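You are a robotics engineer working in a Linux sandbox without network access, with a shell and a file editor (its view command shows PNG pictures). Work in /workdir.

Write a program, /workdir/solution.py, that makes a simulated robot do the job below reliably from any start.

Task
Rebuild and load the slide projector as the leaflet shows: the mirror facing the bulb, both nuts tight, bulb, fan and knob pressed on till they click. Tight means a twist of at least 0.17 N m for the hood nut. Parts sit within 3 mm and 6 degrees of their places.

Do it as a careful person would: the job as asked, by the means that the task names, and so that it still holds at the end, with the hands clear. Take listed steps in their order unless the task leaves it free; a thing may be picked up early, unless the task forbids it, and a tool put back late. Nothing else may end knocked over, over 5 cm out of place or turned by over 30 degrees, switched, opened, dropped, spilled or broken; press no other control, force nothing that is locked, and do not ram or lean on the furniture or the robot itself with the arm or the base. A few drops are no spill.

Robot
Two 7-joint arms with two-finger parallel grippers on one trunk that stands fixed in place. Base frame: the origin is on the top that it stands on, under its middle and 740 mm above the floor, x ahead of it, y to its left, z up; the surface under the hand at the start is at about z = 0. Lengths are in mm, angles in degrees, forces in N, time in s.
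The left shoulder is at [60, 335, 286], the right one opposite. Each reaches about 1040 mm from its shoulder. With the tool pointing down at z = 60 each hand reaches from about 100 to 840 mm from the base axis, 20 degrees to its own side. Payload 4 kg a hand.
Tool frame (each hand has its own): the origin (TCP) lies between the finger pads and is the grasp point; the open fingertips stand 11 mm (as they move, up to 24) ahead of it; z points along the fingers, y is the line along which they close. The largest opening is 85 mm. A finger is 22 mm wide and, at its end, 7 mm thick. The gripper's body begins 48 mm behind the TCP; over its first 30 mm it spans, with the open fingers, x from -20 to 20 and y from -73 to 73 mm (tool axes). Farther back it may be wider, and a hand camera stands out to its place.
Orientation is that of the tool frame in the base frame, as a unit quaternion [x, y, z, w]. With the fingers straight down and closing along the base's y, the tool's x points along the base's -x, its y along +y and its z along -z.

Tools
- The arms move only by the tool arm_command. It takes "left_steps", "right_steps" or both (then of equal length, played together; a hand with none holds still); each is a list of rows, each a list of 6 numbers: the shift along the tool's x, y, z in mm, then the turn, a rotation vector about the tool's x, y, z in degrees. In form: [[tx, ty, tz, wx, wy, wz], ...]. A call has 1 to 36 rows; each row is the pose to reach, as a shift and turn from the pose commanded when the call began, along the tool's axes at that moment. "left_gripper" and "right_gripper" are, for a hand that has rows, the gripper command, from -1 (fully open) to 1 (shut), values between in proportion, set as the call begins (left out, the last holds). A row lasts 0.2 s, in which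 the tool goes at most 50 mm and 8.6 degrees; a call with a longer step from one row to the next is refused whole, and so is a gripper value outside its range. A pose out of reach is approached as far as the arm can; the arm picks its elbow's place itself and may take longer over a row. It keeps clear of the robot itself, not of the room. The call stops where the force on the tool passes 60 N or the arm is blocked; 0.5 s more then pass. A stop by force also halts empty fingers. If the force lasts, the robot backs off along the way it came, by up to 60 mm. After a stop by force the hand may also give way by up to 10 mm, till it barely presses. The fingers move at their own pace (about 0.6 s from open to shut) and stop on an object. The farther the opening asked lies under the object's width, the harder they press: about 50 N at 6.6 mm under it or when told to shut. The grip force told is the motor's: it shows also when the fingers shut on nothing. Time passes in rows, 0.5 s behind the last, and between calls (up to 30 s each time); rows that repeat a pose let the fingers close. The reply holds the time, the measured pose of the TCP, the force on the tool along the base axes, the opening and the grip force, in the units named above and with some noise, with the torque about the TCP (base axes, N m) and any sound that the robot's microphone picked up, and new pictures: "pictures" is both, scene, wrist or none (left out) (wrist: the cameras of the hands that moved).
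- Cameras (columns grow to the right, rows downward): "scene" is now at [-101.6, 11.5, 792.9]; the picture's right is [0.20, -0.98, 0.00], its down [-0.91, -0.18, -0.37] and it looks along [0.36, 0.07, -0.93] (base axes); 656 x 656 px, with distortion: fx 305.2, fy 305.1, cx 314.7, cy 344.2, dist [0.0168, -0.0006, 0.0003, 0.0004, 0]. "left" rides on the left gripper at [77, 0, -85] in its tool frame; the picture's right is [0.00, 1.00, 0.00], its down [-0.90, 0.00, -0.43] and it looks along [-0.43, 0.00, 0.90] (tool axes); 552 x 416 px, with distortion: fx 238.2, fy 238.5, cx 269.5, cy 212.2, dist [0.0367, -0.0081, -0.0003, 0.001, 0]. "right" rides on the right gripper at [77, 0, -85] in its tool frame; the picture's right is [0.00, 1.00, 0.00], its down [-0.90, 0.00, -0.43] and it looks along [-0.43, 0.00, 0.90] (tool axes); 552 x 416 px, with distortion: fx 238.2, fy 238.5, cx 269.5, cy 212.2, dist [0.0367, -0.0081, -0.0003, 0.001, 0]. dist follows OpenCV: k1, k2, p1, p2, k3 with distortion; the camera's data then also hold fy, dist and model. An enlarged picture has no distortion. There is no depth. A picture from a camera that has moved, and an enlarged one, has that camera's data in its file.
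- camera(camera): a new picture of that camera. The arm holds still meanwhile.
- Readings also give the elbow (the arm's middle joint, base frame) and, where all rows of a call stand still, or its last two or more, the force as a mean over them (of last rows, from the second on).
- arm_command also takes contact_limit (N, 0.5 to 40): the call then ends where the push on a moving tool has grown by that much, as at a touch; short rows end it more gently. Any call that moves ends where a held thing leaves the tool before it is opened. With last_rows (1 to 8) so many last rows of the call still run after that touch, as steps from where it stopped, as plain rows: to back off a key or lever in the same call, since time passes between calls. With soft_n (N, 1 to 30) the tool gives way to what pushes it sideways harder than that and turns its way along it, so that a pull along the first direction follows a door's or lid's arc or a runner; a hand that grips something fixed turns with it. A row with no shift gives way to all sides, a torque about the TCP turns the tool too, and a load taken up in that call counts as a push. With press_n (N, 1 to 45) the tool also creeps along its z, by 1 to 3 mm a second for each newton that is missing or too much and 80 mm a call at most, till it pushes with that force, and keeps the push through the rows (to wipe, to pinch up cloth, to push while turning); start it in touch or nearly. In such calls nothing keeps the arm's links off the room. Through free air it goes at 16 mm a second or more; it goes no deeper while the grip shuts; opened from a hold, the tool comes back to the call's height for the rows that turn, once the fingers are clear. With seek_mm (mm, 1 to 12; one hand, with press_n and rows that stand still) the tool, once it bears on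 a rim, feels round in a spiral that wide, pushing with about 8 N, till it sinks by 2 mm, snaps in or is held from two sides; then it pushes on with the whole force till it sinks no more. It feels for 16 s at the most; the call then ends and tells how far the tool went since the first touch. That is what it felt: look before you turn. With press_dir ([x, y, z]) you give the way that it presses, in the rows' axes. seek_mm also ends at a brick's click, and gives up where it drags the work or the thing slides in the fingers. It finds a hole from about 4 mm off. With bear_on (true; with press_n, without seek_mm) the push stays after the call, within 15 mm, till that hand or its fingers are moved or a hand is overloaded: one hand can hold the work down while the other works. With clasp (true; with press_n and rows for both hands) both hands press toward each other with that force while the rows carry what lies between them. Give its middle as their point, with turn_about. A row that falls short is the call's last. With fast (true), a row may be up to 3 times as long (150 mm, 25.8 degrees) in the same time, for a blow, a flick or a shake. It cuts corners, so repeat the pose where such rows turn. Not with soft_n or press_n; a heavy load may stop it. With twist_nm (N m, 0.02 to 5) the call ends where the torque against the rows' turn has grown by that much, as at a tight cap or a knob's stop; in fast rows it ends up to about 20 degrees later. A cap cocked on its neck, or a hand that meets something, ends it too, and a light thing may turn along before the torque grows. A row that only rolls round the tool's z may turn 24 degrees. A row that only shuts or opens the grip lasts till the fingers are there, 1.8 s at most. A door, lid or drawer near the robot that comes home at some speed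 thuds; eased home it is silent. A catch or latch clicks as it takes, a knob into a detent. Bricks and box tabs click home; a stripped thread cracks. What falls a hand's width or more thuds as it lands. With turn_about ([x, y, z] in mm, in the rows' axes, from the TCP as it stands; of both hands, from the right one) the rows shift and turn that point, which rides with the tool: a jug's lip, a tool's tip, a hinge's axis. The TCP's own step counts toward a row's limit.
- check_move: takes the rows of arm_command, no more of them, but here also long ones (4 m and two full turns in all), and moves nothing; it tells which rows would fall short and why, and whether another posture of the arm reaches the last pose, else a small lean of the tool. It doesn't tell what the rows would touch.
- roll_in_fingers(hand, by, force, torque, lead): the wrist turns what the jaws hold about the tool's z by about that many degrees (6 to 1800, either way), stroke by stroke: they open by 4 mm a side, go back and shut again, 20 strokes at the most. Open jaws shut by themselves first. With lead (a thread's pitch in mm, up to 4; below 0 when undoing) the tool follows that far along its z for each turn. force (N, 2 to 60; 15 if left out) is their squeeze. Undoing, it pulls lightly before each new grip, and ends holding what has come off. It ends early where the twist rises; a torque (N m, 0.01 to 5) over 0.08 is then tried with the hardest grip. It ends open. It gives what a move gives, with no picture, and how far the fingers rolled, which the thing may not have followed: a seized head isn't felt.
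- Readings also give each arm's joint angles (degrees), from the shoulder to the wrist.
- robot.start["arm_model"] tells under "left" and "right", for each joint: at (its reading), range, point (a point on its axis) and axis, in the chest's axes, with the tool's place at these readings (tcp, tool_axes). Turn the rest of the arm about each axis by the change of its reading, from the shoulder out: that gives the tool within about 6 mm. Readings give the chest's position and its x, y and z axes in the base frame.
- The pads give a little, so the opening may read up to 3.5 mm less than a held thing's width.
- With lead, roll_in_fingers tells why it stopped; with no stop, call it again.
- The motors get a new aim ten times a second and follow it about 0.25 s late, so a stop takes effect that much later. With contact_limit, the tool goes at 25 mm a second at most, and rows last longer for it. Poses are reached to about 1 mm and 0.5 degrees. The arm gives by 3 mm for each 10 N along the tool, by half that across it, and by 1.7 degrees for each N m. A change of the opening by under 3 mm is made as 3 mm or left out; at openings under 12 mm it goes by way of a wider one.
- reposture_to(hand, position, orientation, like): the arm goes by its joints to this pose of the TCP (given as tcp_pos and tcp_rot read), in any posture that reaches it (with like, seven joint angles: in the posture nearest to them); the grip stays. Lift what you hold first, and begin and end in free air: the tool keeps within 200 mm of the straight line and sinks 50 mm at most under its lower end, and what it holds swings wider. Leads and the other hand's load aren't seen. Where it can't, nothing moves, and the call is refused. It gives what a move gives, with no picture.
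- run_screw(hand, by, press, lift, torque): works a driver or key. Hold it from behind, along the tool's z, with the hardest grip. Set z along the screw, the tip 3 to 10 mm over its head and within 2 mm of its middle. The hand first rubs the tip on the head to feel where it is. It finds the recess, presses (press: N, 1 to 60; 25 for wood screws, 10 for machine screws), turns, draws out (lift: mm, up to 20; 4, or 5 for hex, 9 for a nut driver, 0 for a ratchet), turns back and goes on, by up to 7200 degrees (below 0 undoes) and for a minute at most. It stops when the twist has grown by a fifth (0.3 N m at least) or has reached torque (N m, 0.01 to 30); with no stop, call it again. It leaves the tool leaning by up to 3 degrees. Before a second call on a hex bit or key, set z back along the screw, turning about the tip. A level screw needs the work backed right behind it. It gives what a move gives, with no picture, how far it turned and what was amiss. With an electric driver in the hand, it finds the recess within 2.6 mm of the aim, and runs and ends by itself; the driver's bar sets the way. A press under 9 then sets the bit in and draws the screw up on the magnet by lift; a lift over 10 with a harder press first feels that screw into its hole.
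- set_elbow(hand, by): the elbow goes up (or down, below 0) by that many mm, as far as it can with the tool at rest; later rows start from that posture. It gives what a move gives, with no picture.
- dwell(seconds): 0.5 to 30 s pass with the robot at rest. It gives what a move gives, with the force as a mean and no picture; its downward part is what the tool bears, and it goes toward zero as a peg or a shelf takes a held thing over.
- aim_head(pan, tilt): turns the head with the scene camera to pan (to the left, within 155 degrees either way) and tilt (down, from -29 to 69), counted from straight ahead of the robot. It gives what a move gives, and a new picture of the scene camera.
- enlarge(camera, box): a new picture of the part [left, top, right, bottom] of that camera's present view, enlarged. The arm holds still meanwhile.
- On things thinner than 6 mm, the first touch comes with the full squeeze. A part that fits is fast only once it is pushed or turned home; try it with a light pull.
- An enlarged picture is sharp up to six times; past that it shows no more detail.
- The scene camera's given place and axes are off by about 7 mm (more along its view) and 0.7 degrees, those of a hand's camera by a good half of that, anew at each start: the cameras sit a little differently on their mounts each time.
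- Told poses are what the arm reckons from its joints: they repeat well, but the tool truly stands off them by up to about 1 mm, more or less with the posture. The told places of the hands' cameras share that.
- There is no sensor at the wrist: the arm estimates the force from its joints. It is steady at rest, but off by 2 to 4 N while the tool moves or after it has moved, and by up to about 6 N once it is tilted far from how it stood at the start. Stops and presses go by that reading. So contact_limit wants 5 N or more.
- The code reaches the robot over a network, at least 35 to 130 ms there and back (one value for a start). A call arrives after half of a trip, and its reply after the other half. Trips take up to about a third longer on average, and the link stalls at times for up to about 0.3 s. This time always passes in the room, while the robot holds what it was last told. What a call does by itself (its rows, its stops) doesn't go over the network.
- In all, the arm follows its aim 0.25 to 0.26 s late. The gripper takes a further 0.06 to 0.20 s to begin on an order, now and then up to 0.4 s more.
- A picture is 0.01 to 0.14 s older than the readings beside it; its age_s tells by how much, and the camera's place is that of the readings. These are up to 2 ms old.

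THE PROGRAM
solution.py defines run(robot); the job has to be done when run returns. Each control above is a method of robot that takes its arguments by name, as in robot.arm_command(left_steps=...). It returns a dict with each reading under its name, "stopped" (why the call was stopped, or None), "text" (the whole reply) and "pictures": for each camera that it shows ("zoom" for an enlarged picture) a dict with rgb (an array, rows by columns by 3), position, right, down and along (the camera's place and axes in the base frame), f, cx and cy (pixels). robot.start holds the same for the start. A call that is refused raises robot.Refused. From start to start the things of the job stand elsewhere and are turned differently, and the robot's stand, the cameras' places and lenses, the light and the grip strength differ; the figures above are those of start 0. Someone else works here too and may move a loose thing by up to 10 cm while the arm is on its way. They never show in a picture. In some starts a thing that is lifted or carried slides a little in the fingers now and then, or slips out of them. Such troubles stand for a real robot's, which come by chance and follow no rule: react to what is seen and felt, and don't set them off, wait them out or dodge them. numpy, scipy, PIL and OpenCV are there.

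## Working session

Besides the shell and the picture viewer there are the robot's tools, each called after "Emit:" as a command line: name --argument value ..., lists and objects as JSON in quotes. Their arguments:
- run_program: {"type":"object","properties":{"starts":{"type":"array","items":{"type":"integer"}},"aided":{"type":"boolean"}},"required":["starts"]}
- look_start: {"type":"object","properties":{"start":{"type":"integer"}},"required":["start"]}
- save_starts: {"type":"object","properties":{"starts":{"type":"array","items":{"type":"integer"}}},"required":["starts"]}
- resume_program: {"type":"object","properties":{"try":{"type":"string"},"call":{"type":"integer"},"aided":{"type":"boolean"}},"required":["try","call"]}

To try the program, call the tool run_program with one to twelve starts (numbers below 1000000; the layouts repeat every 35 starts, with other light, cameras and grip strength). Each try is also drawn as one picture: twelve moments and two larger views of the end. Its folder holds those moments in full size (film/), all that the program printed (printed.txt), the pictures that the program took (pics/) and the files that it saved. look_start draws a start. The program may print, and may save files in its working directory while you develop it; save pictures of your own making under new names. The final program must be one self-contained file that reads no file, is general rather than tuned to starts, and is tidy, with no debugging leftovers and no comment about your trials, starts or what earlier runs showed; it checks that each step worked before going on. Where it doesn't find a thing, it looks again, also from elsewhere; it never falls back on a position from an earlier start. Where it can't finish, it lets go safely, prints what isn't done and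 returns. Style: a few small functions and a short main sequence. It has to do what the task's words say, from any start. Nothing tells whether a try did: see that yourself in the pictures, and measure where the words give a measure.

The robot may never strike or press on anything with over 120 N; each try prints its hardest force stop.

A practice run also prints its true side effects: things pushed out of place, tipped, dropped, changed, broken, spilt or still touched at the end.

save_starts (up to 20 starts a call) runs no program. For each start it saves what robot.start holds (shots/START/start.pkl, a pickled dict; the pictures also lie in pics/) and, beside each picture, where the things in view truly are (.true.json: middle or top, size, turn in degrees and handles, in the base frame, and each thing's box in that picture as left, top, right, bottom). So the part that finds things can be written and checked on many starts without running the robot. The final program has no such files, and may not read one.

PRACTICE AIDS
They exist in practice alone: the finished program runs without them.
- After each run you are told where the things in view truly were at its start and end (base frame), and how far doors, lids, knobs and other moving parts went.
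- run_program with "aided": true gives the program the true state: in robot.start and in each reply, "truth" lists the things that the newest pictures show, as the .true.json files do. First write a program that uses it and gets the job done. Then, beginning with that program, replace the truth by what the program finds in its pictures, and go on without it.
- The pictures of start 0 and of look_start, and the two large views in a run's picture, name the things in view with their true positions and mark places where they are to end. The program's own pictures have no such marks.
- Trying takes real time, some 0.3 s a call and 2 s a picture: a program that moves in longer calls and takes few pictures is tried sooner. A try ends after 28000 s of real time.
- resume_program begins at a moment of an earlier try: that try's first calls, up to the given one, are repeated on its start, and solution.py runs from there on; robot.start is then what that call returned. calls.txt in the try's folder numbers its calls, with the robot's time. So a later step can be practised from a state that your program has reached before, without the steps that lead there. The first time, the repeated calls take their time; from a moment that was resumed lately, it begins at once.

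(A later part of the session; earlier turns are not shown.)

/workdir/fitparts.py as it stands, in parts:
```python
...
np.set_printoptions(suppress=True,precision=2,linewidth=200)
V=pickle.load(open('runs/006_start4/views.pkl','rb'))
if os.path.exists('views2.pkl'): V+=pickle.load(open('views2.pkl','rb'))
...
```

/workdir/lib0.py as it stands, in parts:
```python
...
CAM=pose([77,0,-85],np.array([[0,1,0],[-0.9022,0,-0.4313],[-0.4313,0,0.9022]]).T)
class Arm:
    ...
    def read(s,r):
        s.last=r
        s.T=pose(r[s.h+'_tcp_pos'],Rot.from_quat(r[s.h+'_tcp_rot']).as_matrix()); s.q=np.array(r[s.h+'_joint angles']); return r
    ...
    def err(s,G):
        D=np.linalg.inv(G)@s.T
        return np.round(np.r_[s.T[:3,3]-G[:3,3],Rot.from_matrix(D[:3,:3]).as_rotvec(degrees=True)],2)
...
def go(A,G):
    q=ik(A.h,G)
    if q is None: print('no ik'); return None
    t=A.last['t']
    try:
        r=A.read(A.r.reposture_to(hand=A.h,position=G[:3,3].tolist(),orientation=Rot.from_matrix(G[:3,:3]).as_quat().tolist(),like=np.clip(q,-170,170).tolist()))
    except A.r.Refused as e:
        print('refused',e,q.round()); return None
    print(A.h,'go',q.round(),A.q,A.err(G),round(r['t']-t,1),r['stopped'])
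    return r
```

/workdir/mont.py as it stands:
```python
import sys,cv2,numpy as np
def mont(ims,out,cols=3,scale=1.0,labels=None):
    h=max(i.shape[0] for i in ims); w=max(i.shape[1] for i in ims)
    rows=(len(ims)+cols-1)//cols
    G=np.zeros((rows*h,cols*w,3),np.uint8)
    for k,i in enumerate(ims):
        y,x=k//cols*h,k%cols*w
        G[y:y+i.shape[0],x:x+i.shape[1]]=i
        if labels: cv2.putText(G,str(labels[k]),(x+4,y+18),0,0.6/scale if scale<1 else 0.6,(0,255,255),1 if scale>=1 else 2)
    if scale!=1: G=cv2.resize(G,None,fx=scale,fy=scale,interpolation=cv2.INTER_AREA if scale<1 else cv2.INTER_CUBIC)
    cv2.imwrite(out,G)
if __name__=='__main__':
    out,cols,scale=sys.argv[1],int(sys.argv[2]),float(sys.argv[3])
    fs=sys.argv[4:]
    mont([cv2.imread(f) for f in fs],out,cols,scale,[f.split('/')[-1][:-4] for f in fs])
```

View /workdir/start0/pics/000_scene.png

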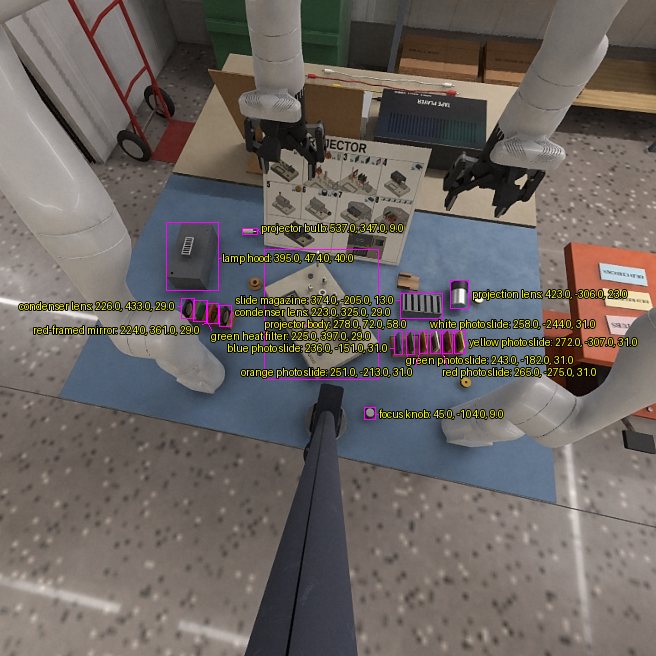

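```bash
cd /workdir; ls shots/0 shots/0/pics; ls runs; python3 - <<'E'
import json,glob
for s in (0,4):
    for f in sorted(glob.glob(f'shots/{s}/pics/*scene*.true.json')):
        print(f); d=json.load(open(f)); 
        for t in (d if isinstance(d,list) else d.get('things',d)): print(t)
E
python3 - <<'E'
import pickle,cv2,sys
sys.path.insert(0,'/workdir')
from mont import mont
ims=[pickle.load(open(f'/workdir/shots/{s}/start.pkl','rb'))['pictures']['scene']['rgb'][100:480,40:620,::-1] for s in range(12)]
mont(ims,'/workdir/tmp/m.png',3,1.0,list(range(12)))
E
```

```text
shots/0:
pics
start.pkl

shots/0/pics:
000_left.json
000_left.png
000_left.true.json
000_right.json
000_right.png
000_right.true.json
000_scene.json
000_scene.png
000_scene.true.json
002_start1
003_start0
004_start4
005_start4
006_start4
007_start4
008_start4
009_start4
shots/0/pics/000_scene.true.json
{'name': 'projector body', 'centre': [278.0, 72.0, 58.0], 'size': [300.0, 190.0, 115.0], 'yaw': -139.0, 'tilt': 0, 'foot_top_z': [0.0, 115.0], 'box': [264, 249, 378, 379]}
{'name': 'red-framed mirror', 'centre': [224.0, 361.0, 29.0], 'size': [6.0, 46.0, 46.0], 'yaw': -91.0, 'tilt': 0, 'foot_top_z': [6.0, 52.0], 'box': [206, 303, 218, 323]}
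{'name': 'condenser lens', 'centre': [226.0, 433.0, 29.0], 'size': [10.0, 46.0, 46.0], 'yaw': -91.0, 'tilt': 0, 'foot_top_z': [6.0, 52.0], 'box': [181, 298, 194, 318]}
{'name': 'green heat filter', 'centre': [225.0, 397.0, 29.0], 'size': [6.0, 46.0, 46.0], 'yaw': -91.0, 'tilt': 0, 'foot_top_z': [6.0, 52.0], 'box': [193, 300, 207, 321]}
{'name': 'condenser lens', 'centre': [223.0, 325.0, 29.0], 'size': [10.0, 46.0, 46.0], 'yaw': -91.0, 'tilt': 0, 'foot_top_z': [6.0, 52.0], 'box': [219, 305, 231, 326]}
{'name': 'lamp hood', 'centre': [395.0, 474.0, 40.0], 'size': [189.0, 94.0, 80.0], 'yaw': 7.0, 'tilt': 0, 'foot_top_z': [0.0, 80.0], 'box': [166, 222, 218, 290]}
{'name': 'projection lens', 'centre': [423.0, -306.0, 23.0], 'size': [70.0, 47.0, 47.0], 'yaw': 2.0, 'tilt': 5, 'foot_top_z': [-4.0, 49.0], 'box': [450, 280, 468, 308]}
{'name': 'slide magazine', 'centre': [374.0, -205.0, 13.0], 'size': [110.0, 57.0, 26.0], 'yaw': -84.0, 'tilt': 0, 'foot_top_z': [0.0, 26.0], 'box': [400, 293, 442, 318]}
{'name': 'white photo slide', 'centre': [258.0, -244.0, 31.0], 'size': [3.0, 50.0, 50.0], 'yaw': -77.0, 'tilt': 0, 'foot_top_z': [6.0, 56.0], 'box': [430, 330, 440, 353]}
{'name': 'blue photo slide', 'centre': [236.0, -151.0, 31.0], 'size': [3.0, 50.0, 50.0], 'yaw': -77.0, 'tilt': 0, 'foot_top_z': [6.0, 56.0], 'box': [394, 331, 402, 354]}
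{'name': 'yellow photo slide', 'centre': [272.0, -307.0, 31.0], 'size': [3.0, 50.0, 50.0], 'yaw': -77.0, 'tilt': 0, 'foot_top_z': [6.0, 56.0], 'box': [454, 330, 465, 353]}
{'name': 'green photo slide', 'centre': [243.0, -182.0, 31.0], 'size': [3.0, 50.0, 50.0], 'yaw': -77.0, 'tilt': 0, 'foot_top_z': [6.0, 56.0], 'box': [406, 331, 414, 354]}
{'name': 'red photo slide', 'centre': [265.0, -275.0, 31.0], 'size': [3.0, 50.0, 50.0], 'yaw': -77.0, 'tilt': 0, 'foot_top_z': [6.0, 56.0], 'box': [442, 330, 452, 353]}
{'name': 'orange photo slide', 'centre': [251.0, -213.0, 31.0], 'size': [3.0, 50.0, 50.0], 'yaw': -77.0, 'tilt': 0, 'foot_top_z': [6.0, 56.0], 'box': [419, 331, 427, 353]}
{'name': 'projector bulb', 'centre': [537.0, 347.0, 9.0], 'size': [18.0, 18.0, 46.0], 'yaw': 8.0, 'tilt': 90, 'foot_top_z': [-2.0, 19.0], 'box': [242, 228, 257, 234]}
{'name': 'focus knob', 'centre': [45.0, -104.0, 9.0], 'size': [28.0, 28.0, 18.0], 'yaw': 165.0, 'tilt': 0, 'foot_top_z': [0.0, 18.0], 'box': [364, 407, 375, 419]}
shots/4/pics/000_scene.true.json
{'name': 'projector body', 'centre': [285.0, 97.0, 58.0], 'size': [300.0, 190.0, 115.0], 'yaw': 179.0, 'tilt': 0, 'foot_top_z': [0.0, 115.0], 'box': [268, 304, 338, 396]}
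{'name': 'red-framed mirror', 'centre': [265.0, 352.0, 29.0], 'size': [6.0, 46.0, 46.0], 'yaw': -90.0, 'tilt': 0, 'foot_top_z': [6.0, 52.0], 'box': [228, 334, 236, 351]}
{'name': 'condenser lens', 'centre': [265.0, 424.0, 29.0], 'size': [10.0, 46.0, 46.0], 'yaw': -90.0, 'tilt': 0, 'foot_top_z': [6.0, 52.0], 'box': [207, 332, 217, 348]}
{'name': 'green heat filter', 'centre': [265.0, 388.0, 29.0], 'size': [6.0, 46.0, 46.0], 'yaw': -90.0, 'tilt': 0, 'foot_top_z': [6.0, 52.0], 'box': [217, 334, 227, 350]}
{'name': 'condenser lens', 'centre': [265.0, 316.0, 29.0], 'size': [10.0, 46.0, 46.0], 'yaw': -90.0, 'tilt': 0, 'foot_top_z': [6.0, 52.0], 'box': [237, 336, 246, 352]}
{'name': 'lamp hood', 'centre': [443.0, 449.0, 40.0], 'size': [189.0, 94.0, 80.0], 'yaw': 35.0, 'tilt': 0, 'foot_top_z': [0.0, 80.0], 'box': [199, 272, 243, 327]}
{'name': 'projection lens', 'centre': [543.0, -381.0, 23.0], 'size': [70.0, 47.0, 47.0], 'yaw': 57.0, 'tilt': 5, 'foot_top_z': [-4.0, 49.0], 'box': [429, 295, 453, 315]}
{'name': 'slide magazine', 'centre': [310.0, -169.0, 13.0], 'size': [110.0, 57.0, 26.0], 'yaw': -62.0, 'tilt': 0, 'foot_top_z': [0.0, 26.0], 'box': [364, 340, 401, 367]}
{'name': 'white photo slide', 'centre': [206.0, -253.0, 31.0], 'size': [3.0, 50.0, 50.0], 'yaw': -90.0, 'tilt': 0, 'foot_top_z': [6.0, 56.0], 'box': [407, 374, 413, 393]}
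{'name': 'blue photo slide', 'centre': [205.0, -157.0, 31.0], 'size': [3.0, 50.0, 50.0], 'yaw': -90.0, 'tilt': 0, 'foot_top_z': [6.0, 56.0], 'box': [377, 370, 381, 389]}
{'name': 'yellow photo slide', 'centre': [206.0, -317.0, 31.0], 'size': [3.0, 50.0, 50.0], 'yaw': -90.0, 'tilt': 0, 'foot_top_z': [6.0, 56.0], 'box': [427, 376, 434, 395]}
{'name': 'green photo slide', 'centre': [206.0, -189.0, 31.0], 'size': [3.0, 50.0, 50.0], 'yaw': -90.0, 'tilt': 0, 'foot_top_z': [6.0, 56.0], 'box': [387, 371, 392, 389]}
{'name': 'red photo slide', 'centre': [206.0, -285.0, 31.0], 'size': [3.0, 50.0, 50.0], 'yaw': -90.0, 'tilt': 0, 'foot_top_z': [6.0, 56.0], 'box': [417, 376, 424, 395]}
{'name': 'orange photo slide', 'centre': [206.0, -221.0, 31.0], 'size': [3.0, 50.0, 50.0], 'yaw': -90.0, 'tilt': 0, 'foot_top_z': [6.0, 56.0], 'box': [397, 372, 402, 391]}
{'name': 'projector bulb', 'centre': [436.0, 241.0, 9.0], 'size': [18.0, 18.0, 46.0], 'yaw': -116.0, 'tilt': 90, 'foot_top_z': [-2.0, 19.0], 'box': [270, 306, 280, 315]}
{'name': 'orange fan', 'centre': [164.0, 263.0, 16.0], 'size': [44.0, 43.0, 32.0], 'yaw': 0.0, 'tilt': 0, 'foot_top_z': [0.0, 32.0], 'box': [244, 370, 258, 384]}
```

View /workdir/tmp/m.png

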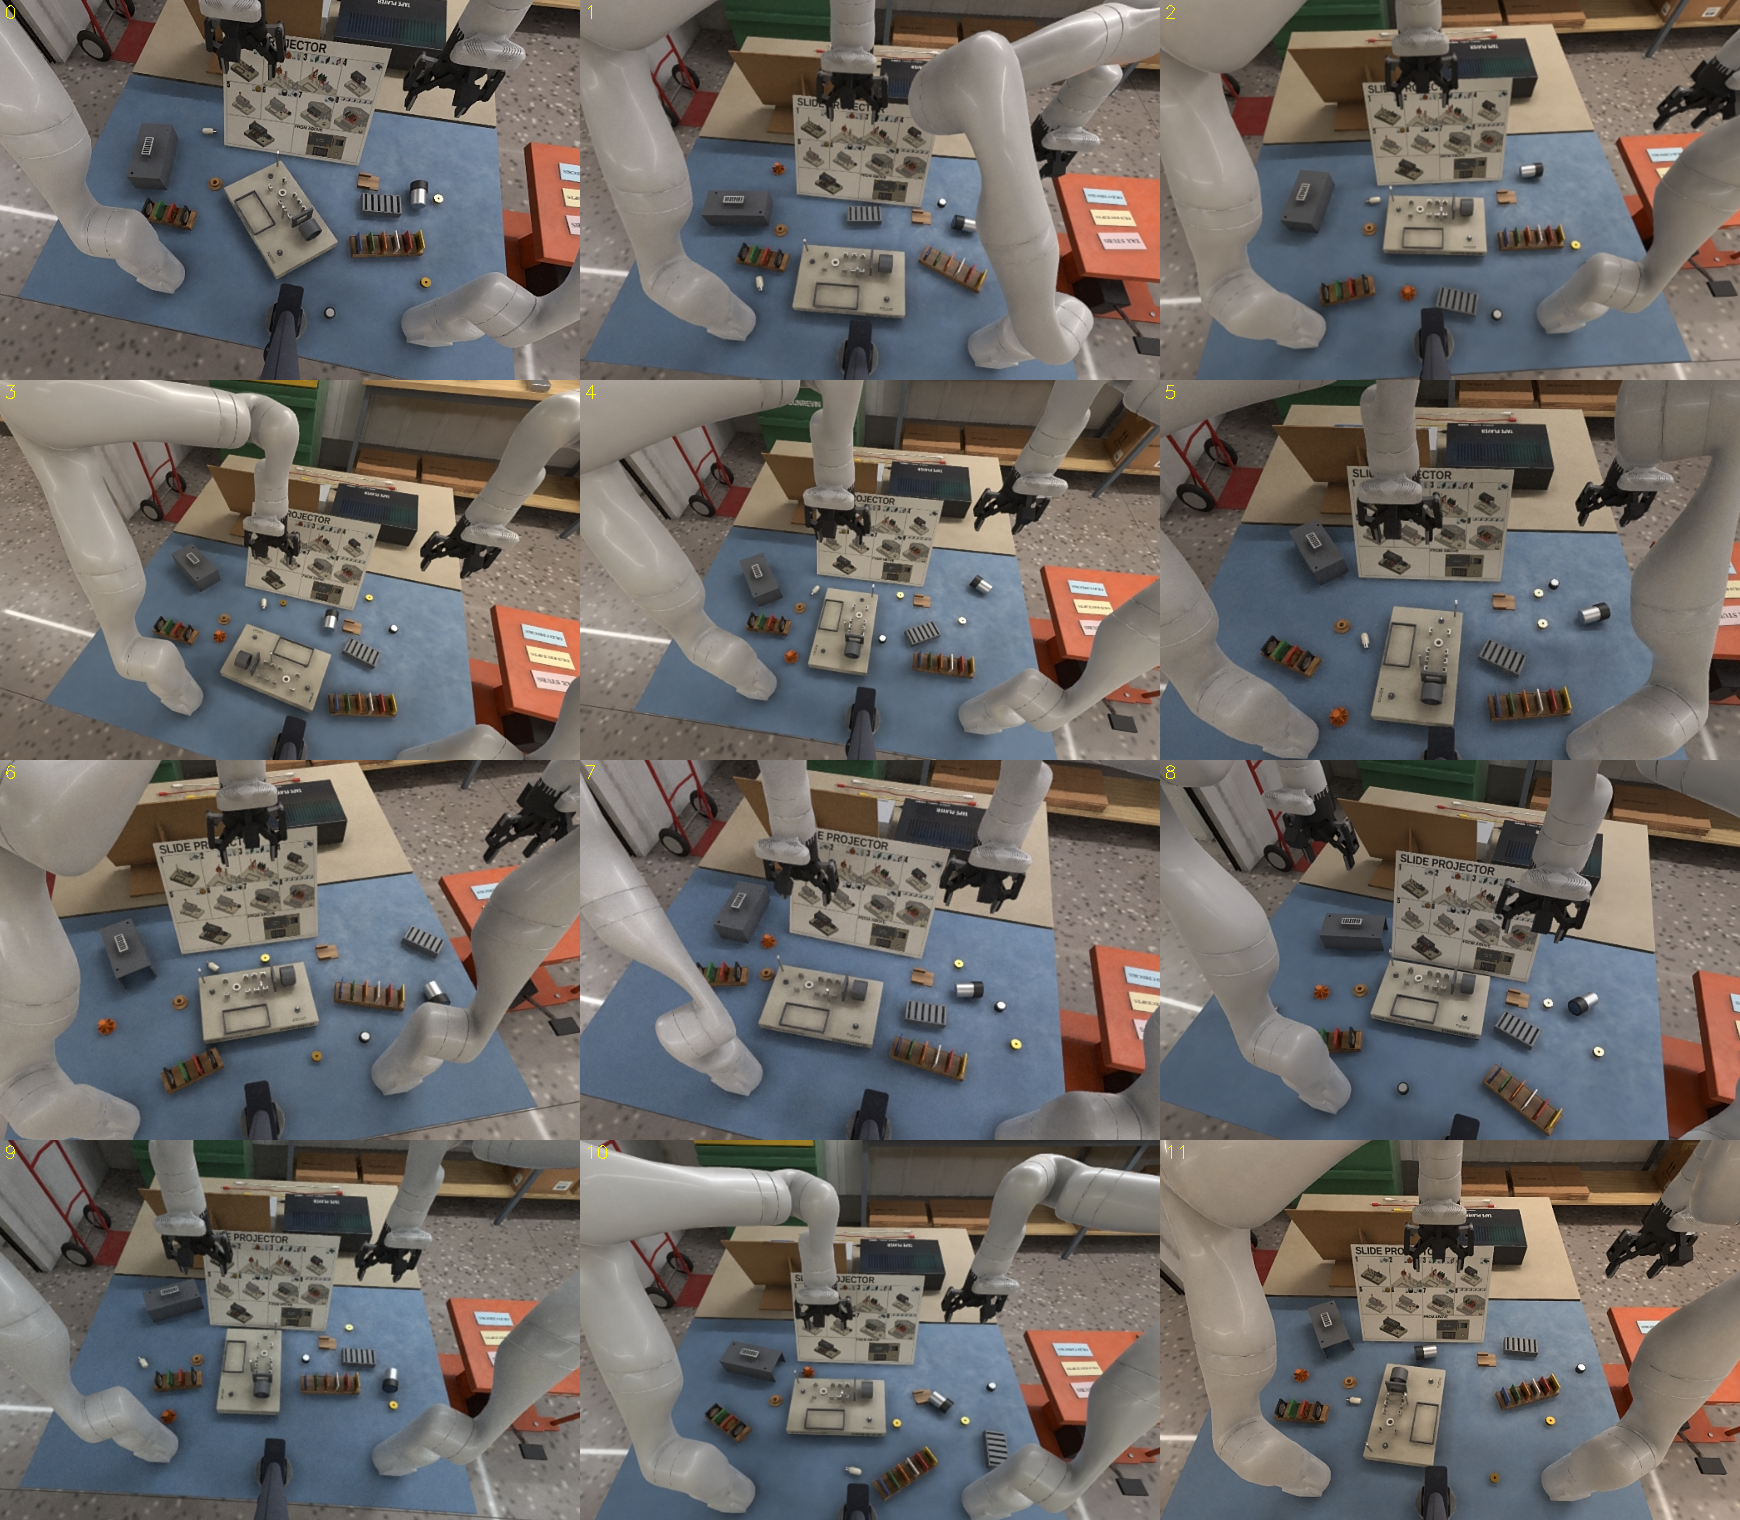

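```bash
mkdir -p /workdir/src && cd /workdir && cat > src/a_geo.py <<'E'
"""Rebuild and load the slide projector. Lengths are in mm, angles in degrees, poses 4 x 4 matrices."""
import itertools

import cv2
import numpy as np
from numpy.linalg import inv, norm
from scipy.spatial.transform import Rotation


class Trouble(Exception):
    """A step did not go as planned."""


# ---------------------------------------------------------------- poses

def shift(x=0, y=0, z=0):
    T = np.eye(4)
    T[:3, 3] = x, y, z
    return T


def twist(v):
    """The pose with shift v[:3] and rotation vector v[3:]."""
    T = shift(*v[:3])
    T[:3, :3] = cv2.Rodrigues(np.radians(np.array(v[3:], float)))[0]
    return T


def untwist(T):
    return np.r_[T[:3, 3], Rotation.from_matrix(T[:3, :3]).as_rotvec(degrees=True)]


def turn(x=0, y=0, z=0):
    return twist([0, 0, 0, x, y, z])


def at(point, T=np.eye(4)):
    """The orientation of T, placed at point."""
    T = T.copy()
    T[:3, 3] = point
    return T


def apply(T, points):
    return np.asarray(points) @ T[:3, :3].T + T[:3, 3]


def down(yaw=0, tilt=0):
    """The tool pointing down, turned by yaw and leaning by tilt about its closing line."""
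    return turn(z=yaw) @ turn(y=180 + tilt)


def joints(side, T):
    """The joint angles that reach T with the elbow up, and the wrist's distance from the shoulder."""
    upper, fore = 421, 314.4
    wrist = T[:3, 3] - 309.5 * T[:3, 2] - [60, 335 * side, 286]
    span = np.clip(norm(wrist), 120, 735)
    heading = np.degrees(np.arctan2(wrist[1], wrist[0]))
    bend = 180 - np.degrees(np.arccos((upper ** 2 + fore ** 2 - span ** 2) / (2 * upper * fore)))
    lift = np.degrees(np.arccos(wrist[2] / norm(wrist)) - np.arccos((upper ** 2 + span ** 2 - fore ** 2) / (2 * upper * span)))
    R = inv(turn(z=heading) @ turn(y=lift + bend)) @ T @ turn(z=180)
    a, b, c = np.degrees([np.arctan2(R[1, 2], R[0, 2]), np.arccos(np.clip(R[2, 2], -1, 1)), np.arctan2(R[2, 1], -R[2, 0])])
    return np.array([-side * heading, lift, 0, bend, side * a, b, side * c]), norm(wrist)
E
cat > solution.py <<'E'
import sys; sys.path.insert(0,'/workdir'); sys.path.insert(0,'/workdir/src')
from a_geo import *
import pickle
from lib0 import Arm, CAM
L=open('log.txt','w')
def log(*a): print(*a,file=L,flush=True)
def rep(A,G):
    q=joints(1 if A.h=='left' else -1,G)[0]
    try: A.read(A.r.reposture_to(hand=A.h,position=G[:3,3].tolist(),orientation=Rotation.from_matrix(G[:3,:3]).as_quat().tolist(),like=np.clip(q,-170,170).tolist()))
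    except A.r.Refused as e: log('refused',e,q.round()); return False
    log(A.h,q.round(),A.q,A.err(G),A.last['t'],A.last['stopped']); return True
def run(robot):
    views=[]
    arms={h:Arm(robot,h) for h in ('left','right')}
    truth={'start':robot.start.get('truth')}
    def shot(A,name,box):
        r=robot.enlarge(camera=A.h,box=box); views.append((name,A.h,A.T.copy(),A.q.copy(),r['pictures']['zoom'],r.get('truth')))
    for h,s in (('left',1),('right',-1)): rep(arms[h],at([300,600*s,400],down(180-70*s)))
    r=robot.aim_head(pan=0,tilt=55); views.append(('scene','scene',None,None,r['pictures']['scene'],r.get('truth')))
    p=r['pictures']['scene']; d=np.array([590,70,150])-p['position']; u=p['cx']+p['f']*d@p['right']/(d@p['along']); v=p['cy']+p['f']*d@p['down']/(d@p['along'])
    for w in (130,):
        r=robot.enlarge(camera='scene',box=[int(u-w),int(v-w),int(u+w),int(v+w)]); views.append(('leaflet','scene',None,None,r['pictures']['zoom'],r.get('truth')))
    B=[t for t in robot.start['truth'] if t['name']=='projector body'][0]; bc=np.array([*B['centre'][:2],50])
    for h,s in (('left',1),('right',-1)):
        A=arms[h]
        for (x,y,yaw) in ((380,450*s,180+90*s),(380,30*s,180+90*s),(330,200*s,180),(250,520*s,180+45*s)):
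            G=down(yaw,9); G[:3,3]=np.array([x,y,500])-apply(G,CAM[:3,3])
            if rep(A,G):
                shot(A,'survey',[0,0,331,250]); shot(A,'survey',[221,0,552,250])
        az=np.degrees(np.arctan2(bc[1]-335*s,bc[0]-60))
        for dy,tilt,dist in ((-100,10,400),(-100,-10,330),(0,25,330),(0,0,400),(100,10,330),(100,-10,400)):
            G=down(az+180+dy,tilt); C=G@CAM; ray=C[:3,:3]@np.array([0,-.365,1]); ray/=norm(ray)
            G[:3,3]=bc-ray*dist-C[:3,3]
            q,span=joints(s,G)
            if not 250<span<725 or abs(q[5])>115 or G[0,3]>520: log('skip',q.round(),span,G[:3,3]); continue
            if rep(A,G): shot(A,'body',[104,0,435,250])
        rep(A,at([300,600*s,400],down(180-70*s)))
    pickle.dump((views,truth),open('views.pkl','wb'))
E
```

```text
(no output)
```

Emit:
run_program --starts '[0,1]' --aided true

```text
start 0: the program ran to its end; ended at 130 s after 54 calls; force stops 0; side effects: none; picture: runs/010_start0/film.png
truly, at the start (base frame, mm): projector body middle [278.0, 72.0, 58.0], turned -139.0 degrees; red-framed mirror middle [224.0, 361.0, 29.0], turned -91.0 degrees; condenser lens middle [226.0, 433.0, 29.0], turned -91.0 degrees; green heat filter middle [225.0, 397.0, 29.0], turned -91.0 degrees; condenser lens middle [223.0, 325.0, 29.0], turned -91.0 degrees; lamp hood middle [395.0, 474.0, 40.0], turned 7.0 degrees; projection lens middle [423.0, -306.0, 23.0], turned 2.0 degrees; slide magazine middle [374.0, -205.0, 13.0], turned -84.0 degrees; white photo slide middle [258.0, -244.0, 31.0], turned -77.0 degrees; blue photo slide middle [236.0, -151.0, 31.0], turned -77.0 degrees; yellow photo slide middle [272.0, -307.0, 31.0], turned -77.0 degrees; green photo slide middle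 [243.0, -182.0, 31.0], turned -77.0 degrees; red photo slide middle [265.0, -275.0, 31.0], turned -77.0 degrees; orange photo slide middle [251.0, -213.0, 31.0], turned -77.0 degrees; projector bulb middle [537.0, 347.0, 9.0], turned 8.0 degrees; focus knob middle [45.0, -104.0, 9.0], turned 165.0 degrees
truly, at the end (base frame, mm): projector body middle [278.0, 72.0, 58.0], turned -139.0 degrees; red-framed mirror middle [224.0, 361.0, 29.0], turned -91.0 degrees; condenser lens middle [226.0, 433.0, 29.0], turned -91.0 degrees; green heat filter middle [225.0, 397.0, 29.0], turned -91.0 degrees; condenser lens middle [223.0, 325.0, 29.0], turned -91.0 degrees; lamp hood middle [395.0, 474.0, 40.0], turned 7.0 degrees; projection lens middle [423.0, -306.0, 23.0], turned 2.0 degrees; slide magazine middle [374.0, -205.0, 13.0], turned -84.0 degrees; white photo slide middle [258.0, -244.0, 31.0], turned -77.0 degrees; blue photo slide middle [236.0, -151.0, 31.0], turned -77.0 degrees; yellow photo slide middle [272.0, -307.0, 31.0], turned -77.0 degrees; green photo slide middle [243.0, -182.0, 31.0], turned -77.0 degrees; red photo slide middle [265.0, -275.0, 31.0], turned -77.0 degrees; orange photo slide middle [251.0, -213.0, 31.0], turned -77.0 degrees; projector bulb middle [537.0, 347.0, 9.0], turned 8.0 degrees; focus knob middle [45.0, -104.0, 9.0], turned 165.0 degrees

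start 1: the program ran to its end; ended at 142 s after 54 calls; force stops 0; side effects: none; picture: runs/010_start1/film.png
truly, at the start (base frame, mm): projector body middle [204.0, 38.0, 58.0], turned -89.0 degrees; red-framed mirror middle [247.0, 291.0, 29.0], turned -96.0 degrees; condenser lens middle [254.0, 362.0, 29.0], turned -96.0 degrees; green heat filter middle [250.0, 326.0, 29.0], turned -96.0 degrees; condenser lens middle [243.0, 255.0, 29.0], turned -96.0 degrees; lamp hood middle [405.0, 420.0, 40.0], turned 95.0 degrees; projection lens middle [427.0, -298.0, 23.0], turned 84.0 degrees; slide magazine middle [433.0, 21.0, 13.0], turned 97.0 degrees; white photo slide middle [268.0, -266.0, 31.0], turned -116.0 degrees; blue photo slide middle [311.0, -180.0, 31.0], turned -116.0 degrees; yellow photo slide middle [240.0, -323.0, 31.0], turned -116.0 degrees; green photo slide middle [297.0, -208.0, 31.0], turned -116.0 degrees; red photo slide middle [254.0, -294.0, 31.0], turned -116.0 degrees; orange photo slide middle [282.0, -237.0, 31.0], turned -116.0 degrees; projector bulb middle [171.0, 298.0, 9.0], turned -68.0 degrees; orange fan middle [603.0, 343.0, 16.0], turned 92.0 degrees
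truly, at the end (base frame, mm): projector body middle [204.0, 38.0, 58.0], turned -89.0 degrees; red-framed mirror middle [247.0, 291.0, 29.0], turned -96.0 degrees; condenser lens middle [254.0, 362.0, 29.0], turned -96.0 degrees; green heat filter middle [250.0, 326.0, 29.0], turned -96.0 degrees; condenser lens middle [243.0, 255.0, 29.0], turned -96.0 degrees; lamp hood middle [405.0, 420.0, 40.0], turned 95.0 degrees; projection lens middle [427.0, -298.0, 23.0], turned 84.0 degrees; slide magazine middle [433.0, 21.0, 13.0], turned 97.0 degrees; white photo slide middle [268.0, -266.0, 31.0], turned -116.0 degrees; blue photo slide middle [311.0, -180.0, 31.0], turned -116.0 degrees; yellow photo slide middle [240.0, -323.0, 31.0], turned -116.0 degrees; green photo slide middle [297.0, -208.0, 31.0], turned -116.0 degrees; red photo slide middle [254.0, -294.0, 31.0], turned -116.0 degrees; orange photo slide middle [282.0, -237.0, 31.0], turned -116.0 degrees; projector bulb middle [171.0, 298.0, 9.0], turned -68.0 degrees; orange fan middle [603.0, 343.0, 16.0], turned 92.0 degrees
```

```bash
cd /workdir; cat runs/010_start1/log.txt; python3 - <<'E'
import pickle,cv2,sys
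from mont import mont
V,_=pickle.load(open('runs/010_start1/views.pkl','rb'))
mont([v[4]['rgb'][...,::-1] for v in V if v[0]=='survey'],'tmp/m.png',4,0.8)
ims=[]
for s in (0,1):
    V,_=pickle.load(open(f'runs/010_start{s}/views.pkl','rb')); ims+=[v[4]['rgb'][...,::-1] for v in V if v[0]=='leaflet']
mont(ims,'tmp/m2.png',2,1)
E
```

```text
left [-48.   6.   0.  83.   0.  91. 118.] [-43.9   6.3   5.7  82.8  -0.8  91.  119.7] [-0.4   0.3  -0.2   0.13  0.19  0.05] 3.9 None
right [-48.   6.   0.  83.   0.  91. 118.] [-51.9   6.5  -3.8  82.5   0.4  90.9 117.9] [ 0.1  -0.3   0.3  -0.09 -0.07  0.36] 16.9 None
left [ -1.   1.   0.  89.   9.  90. -89.] [ -9.2   1.1  -7.4  88.3   9.   90.5 -88.1] [ 0.1   0.06  0.1   0.09 -0.16 -0.16] 29.3 None
left [  52.   31.    0.   47.    6.  109. -141.] [  51.5   30.3   -1.1   48.6    6.3  108.1 -140.9] [-0.2  -0.04 -0.4  -0.08  0.   -0.01] 33.0 None
left [ 40. -15.   0. 102.   6.  86. -40.] [ 39.3 -14.9   0.4 101.8   5.6  86.1 -39.1] [ 0.16 -0.3  -0.3  -0.22 -0.05 -0.13] 39.0 None
left [-44. -22.   0. 106.   0.  87.  -1.] [-43.4 -21.9   1.3 105.8   0.3  86.9  -0.2] [-0.63 -0.13  0.4  -0.22  0.22  0.03] 43.6 None
left [ 42.  10.   0.  88.  -8.  87. 123.] [ 39.1   9.4  -2.6  88.8  -8.   87.1 123.4] [-0.24  0.22 -0.09  0.22 -0.12  0.31] 50.8 None
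left [ 73.   4.   0. 105.  11.  71.  88.] [ 67.4   3.4  -5.4 105.8  10.8  71.   87.9] [-0.12  0.14  0.24 -0.01  0.15  0.06] 53.5 None
left [ 64. -35.   0. 143.  -0.  47.   0.] [ 62.5 -36.4   0.3 143.6  -0.7  47.9   2.2] [-0.36  0.1  -0.09  0.08 -0.1  -0.06] 58.7 None
left [64. -3.  0. 99.  0. 84. -0.] [62.  -3.3 -1.6 99.4  0.2 84.   0.4] [ 0.07 -0.4  -0.16  0.19 -0.12 -0.12] 61.5 None
left [  85.   12.    0.   99.    9.   75. -124.] [  83.4   11.4   -2.1   99.4    9.2   74.8 -124.1] [-0.12  0.16  0.1   0.14 -0.06  0.21] 68.6 None
left [ 52.   2.   0.  95. -10.  84. -87.] [ 60.3   1.1   9.5  95.6 -10.3  84.2 -85.7] [ 0.3   0.15 -0.02  0.11 -0.09 -0.18] 71.4 None
left [-48.   6.   0.  83.   0.  91. 118.] [-46.6   6.2   2.6  82.9  -0.5  90.8 119.1] [-0.4   0.3  -0.4   0.23  0.12 -0.11] 82.5 None
right [ -1.   1.   0.  89.   9.  90. -89.] [-16.    1.3 -14.7  88.2   9.5  90.4 -88.3] [-0.1  -0.06  0.2  -0.06  0.16 -0.33] 93.6 None
right [  52.   31.    0.   47.    6.  109. -141.] [  52.5   30.3    1.3   48.7    5.   108.  -140. ] [-0.2   0.24 -0.7  -0.15 -0.08 -0.17] 97.6 None
right [ 40. -15.   0. 102.   6.  86. -40.] [ 40.5 -15.3   1.  102.    6.   85.9 -39.5] [-0.14 -0.1   0.3   0.23  0.29  0.02] 103.7 None
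right [-44. -22.   0. 106.   0.  87.  -1.] [-43.4 -21.7   1.6 105.7   0.3  87.   -0.3] [-0.73 -0.57 -0.3   0.33 -0.08  0.19] 108.2 None
right [  88.   19.    0.   76.    9.   90. -119.] [  86.7   18.1   -1.2   77.3    9.2   89.4 -119.3] [-0.43 -0.38 -0.39  0.08  0.1  -0.13] 115.2 None
right [ 62.  13.   0.  94. -10.  72. -89.] [ 62.5  12.5   2.   95.  -11.   72.7 -88.2] [ 0.16 -0.05 -0.06 -0.2  -0.07 -0.23] 117.6 None
right [ 69. -21.   0. 139.   0.  37.  -0.] [ 69.3 -22.1   1.1 139.2   0.2  38.1   0.4] [ 0.07  0.46  0.01 -0.05 -0.24  0.07] 122.9 None
right [69.  7.  0. 89.  0. 84. -0.] [69.1  6.   0.7 89.7  0.  84.3  0.6] [ 0.43  0.28  0.04 -0.09 -0.06 -0.08] 126.1 None
right [ 51.  20.   0.  87.  -9.  77. 120.] [ 49.   20.   -1.6  87.6  -8.5  77.5 120.4] [-0.04 -0.04 -0.4   0.06  0.14  0.08] 133.0 None
right [79. 11.  0. 84. 10. 85. 89.] [77.9 10.4 -1.2 85.  10.4 84.7 89. ] [-0.51 -0.14  0.38 -0.1  -0.25 -0.27] 135.5 None
right [-48.   6.   0.  83.   0.  91. 118.] [-43.4   6.3   5.9  82.7  -0.5  91.  119.4] [-0.4  -0.3   0.2   0.07 -0.09 -0.05] 141.9 None
```

View /workdir/tmp/m.png

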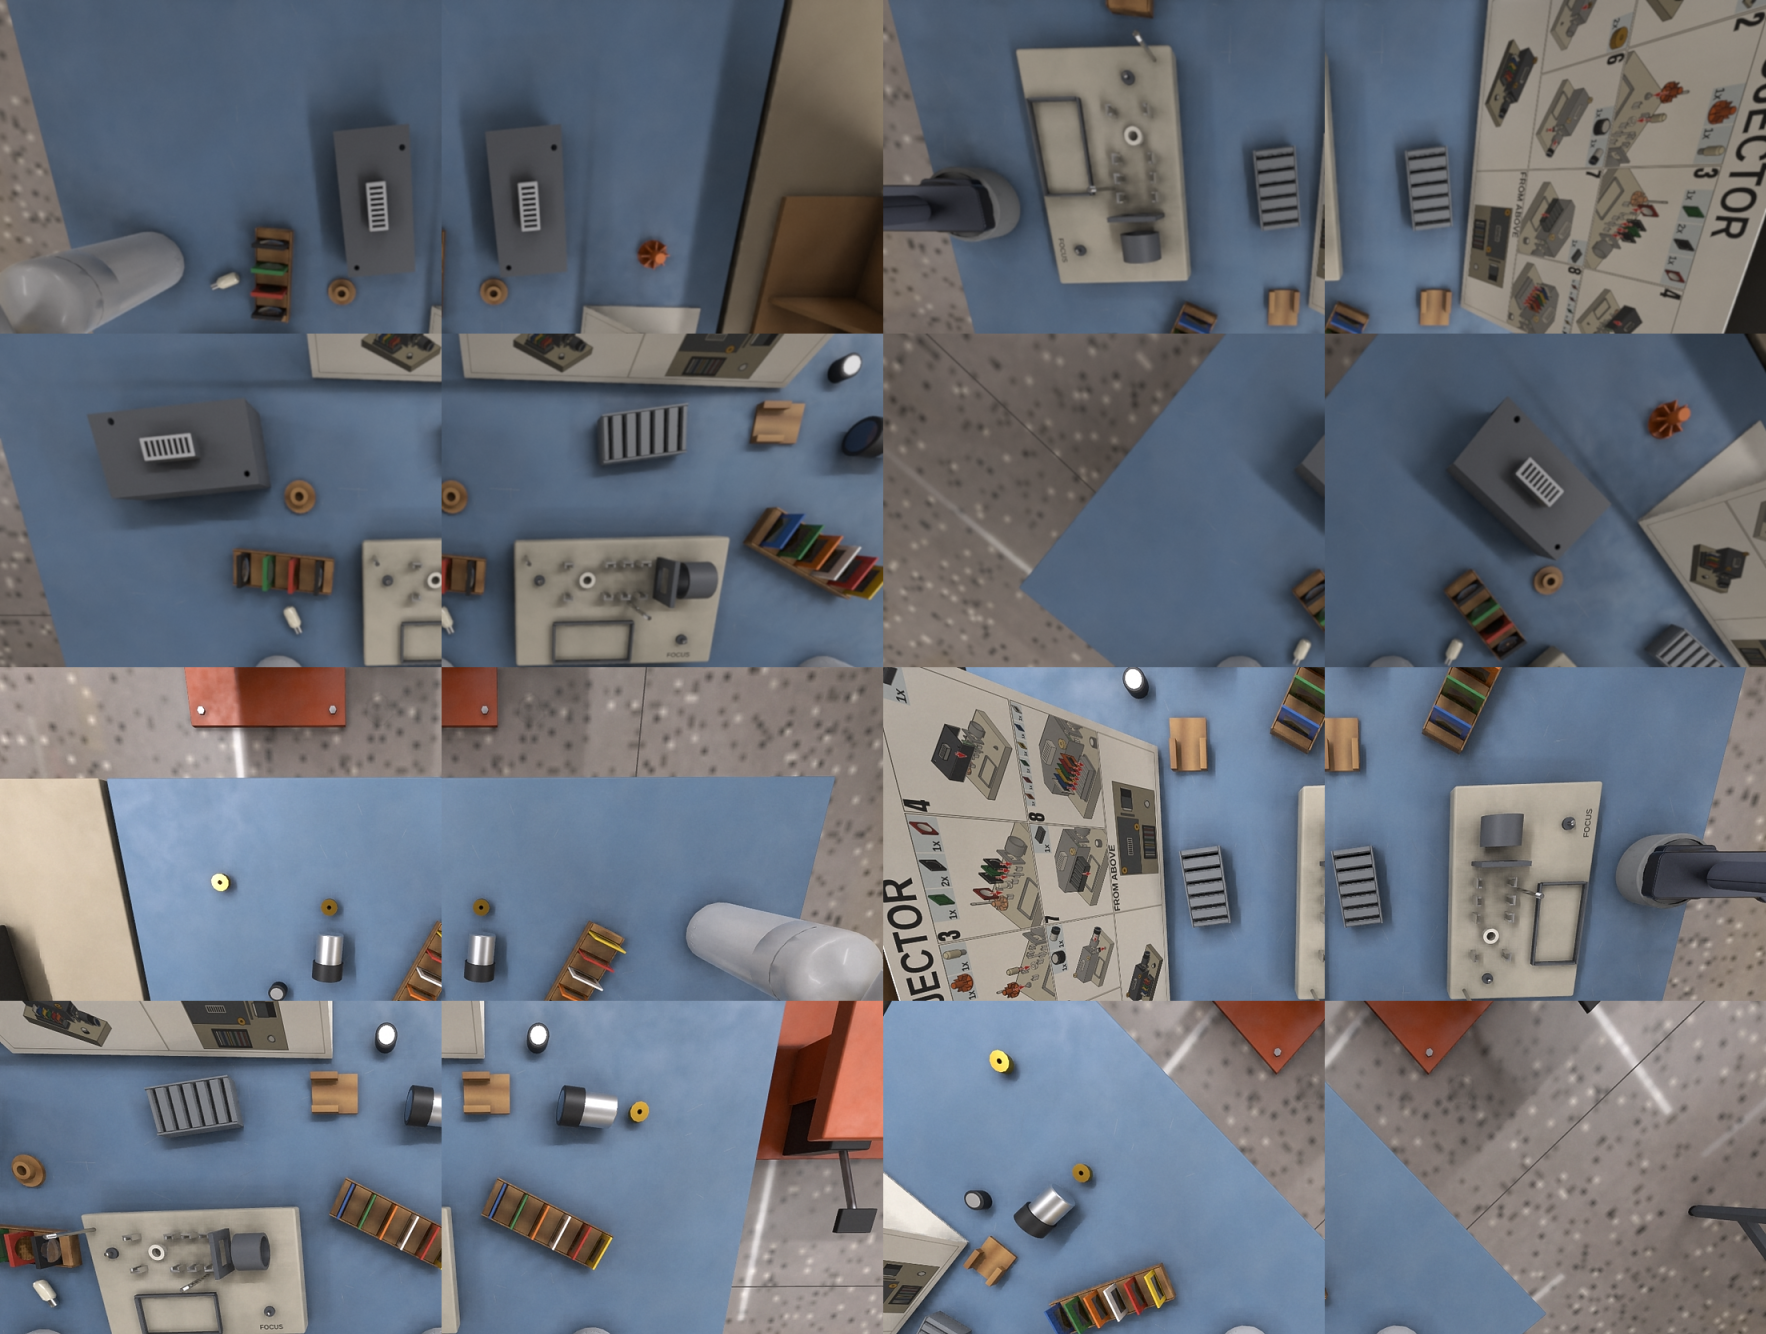

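View /workdir/tmp/m2.png

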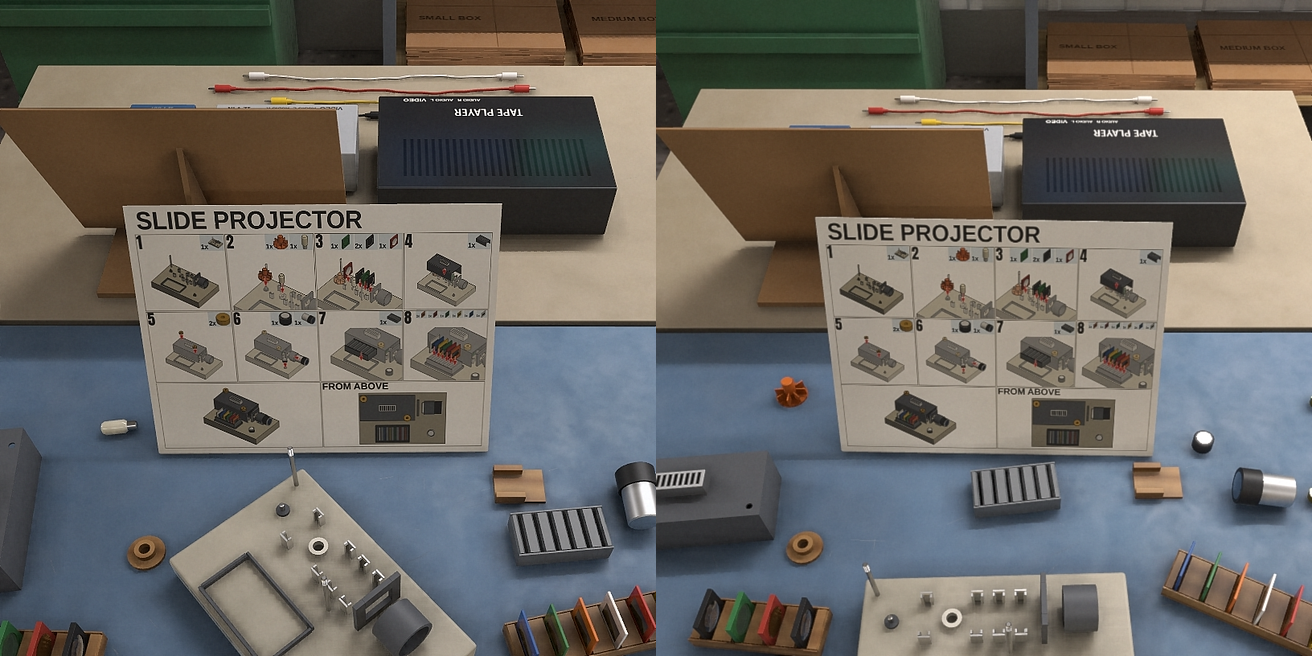

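```bash
cd /workdir; sed -i 's/for w in (130,):/for w in (130,70):/; s/,(250,520\*s,180+45\*s)):/):/; s/d=np.array(\[590,70,150\])/d=np.array([570,70,90])/' solution.py; grep -n "for (x,y,yaw)" solution.py
```

```text
26:        for (x,y,yaw) in ((380,450*s,180+90*s),(380,30*s,180+90*s),(330,200*s,180)):
```

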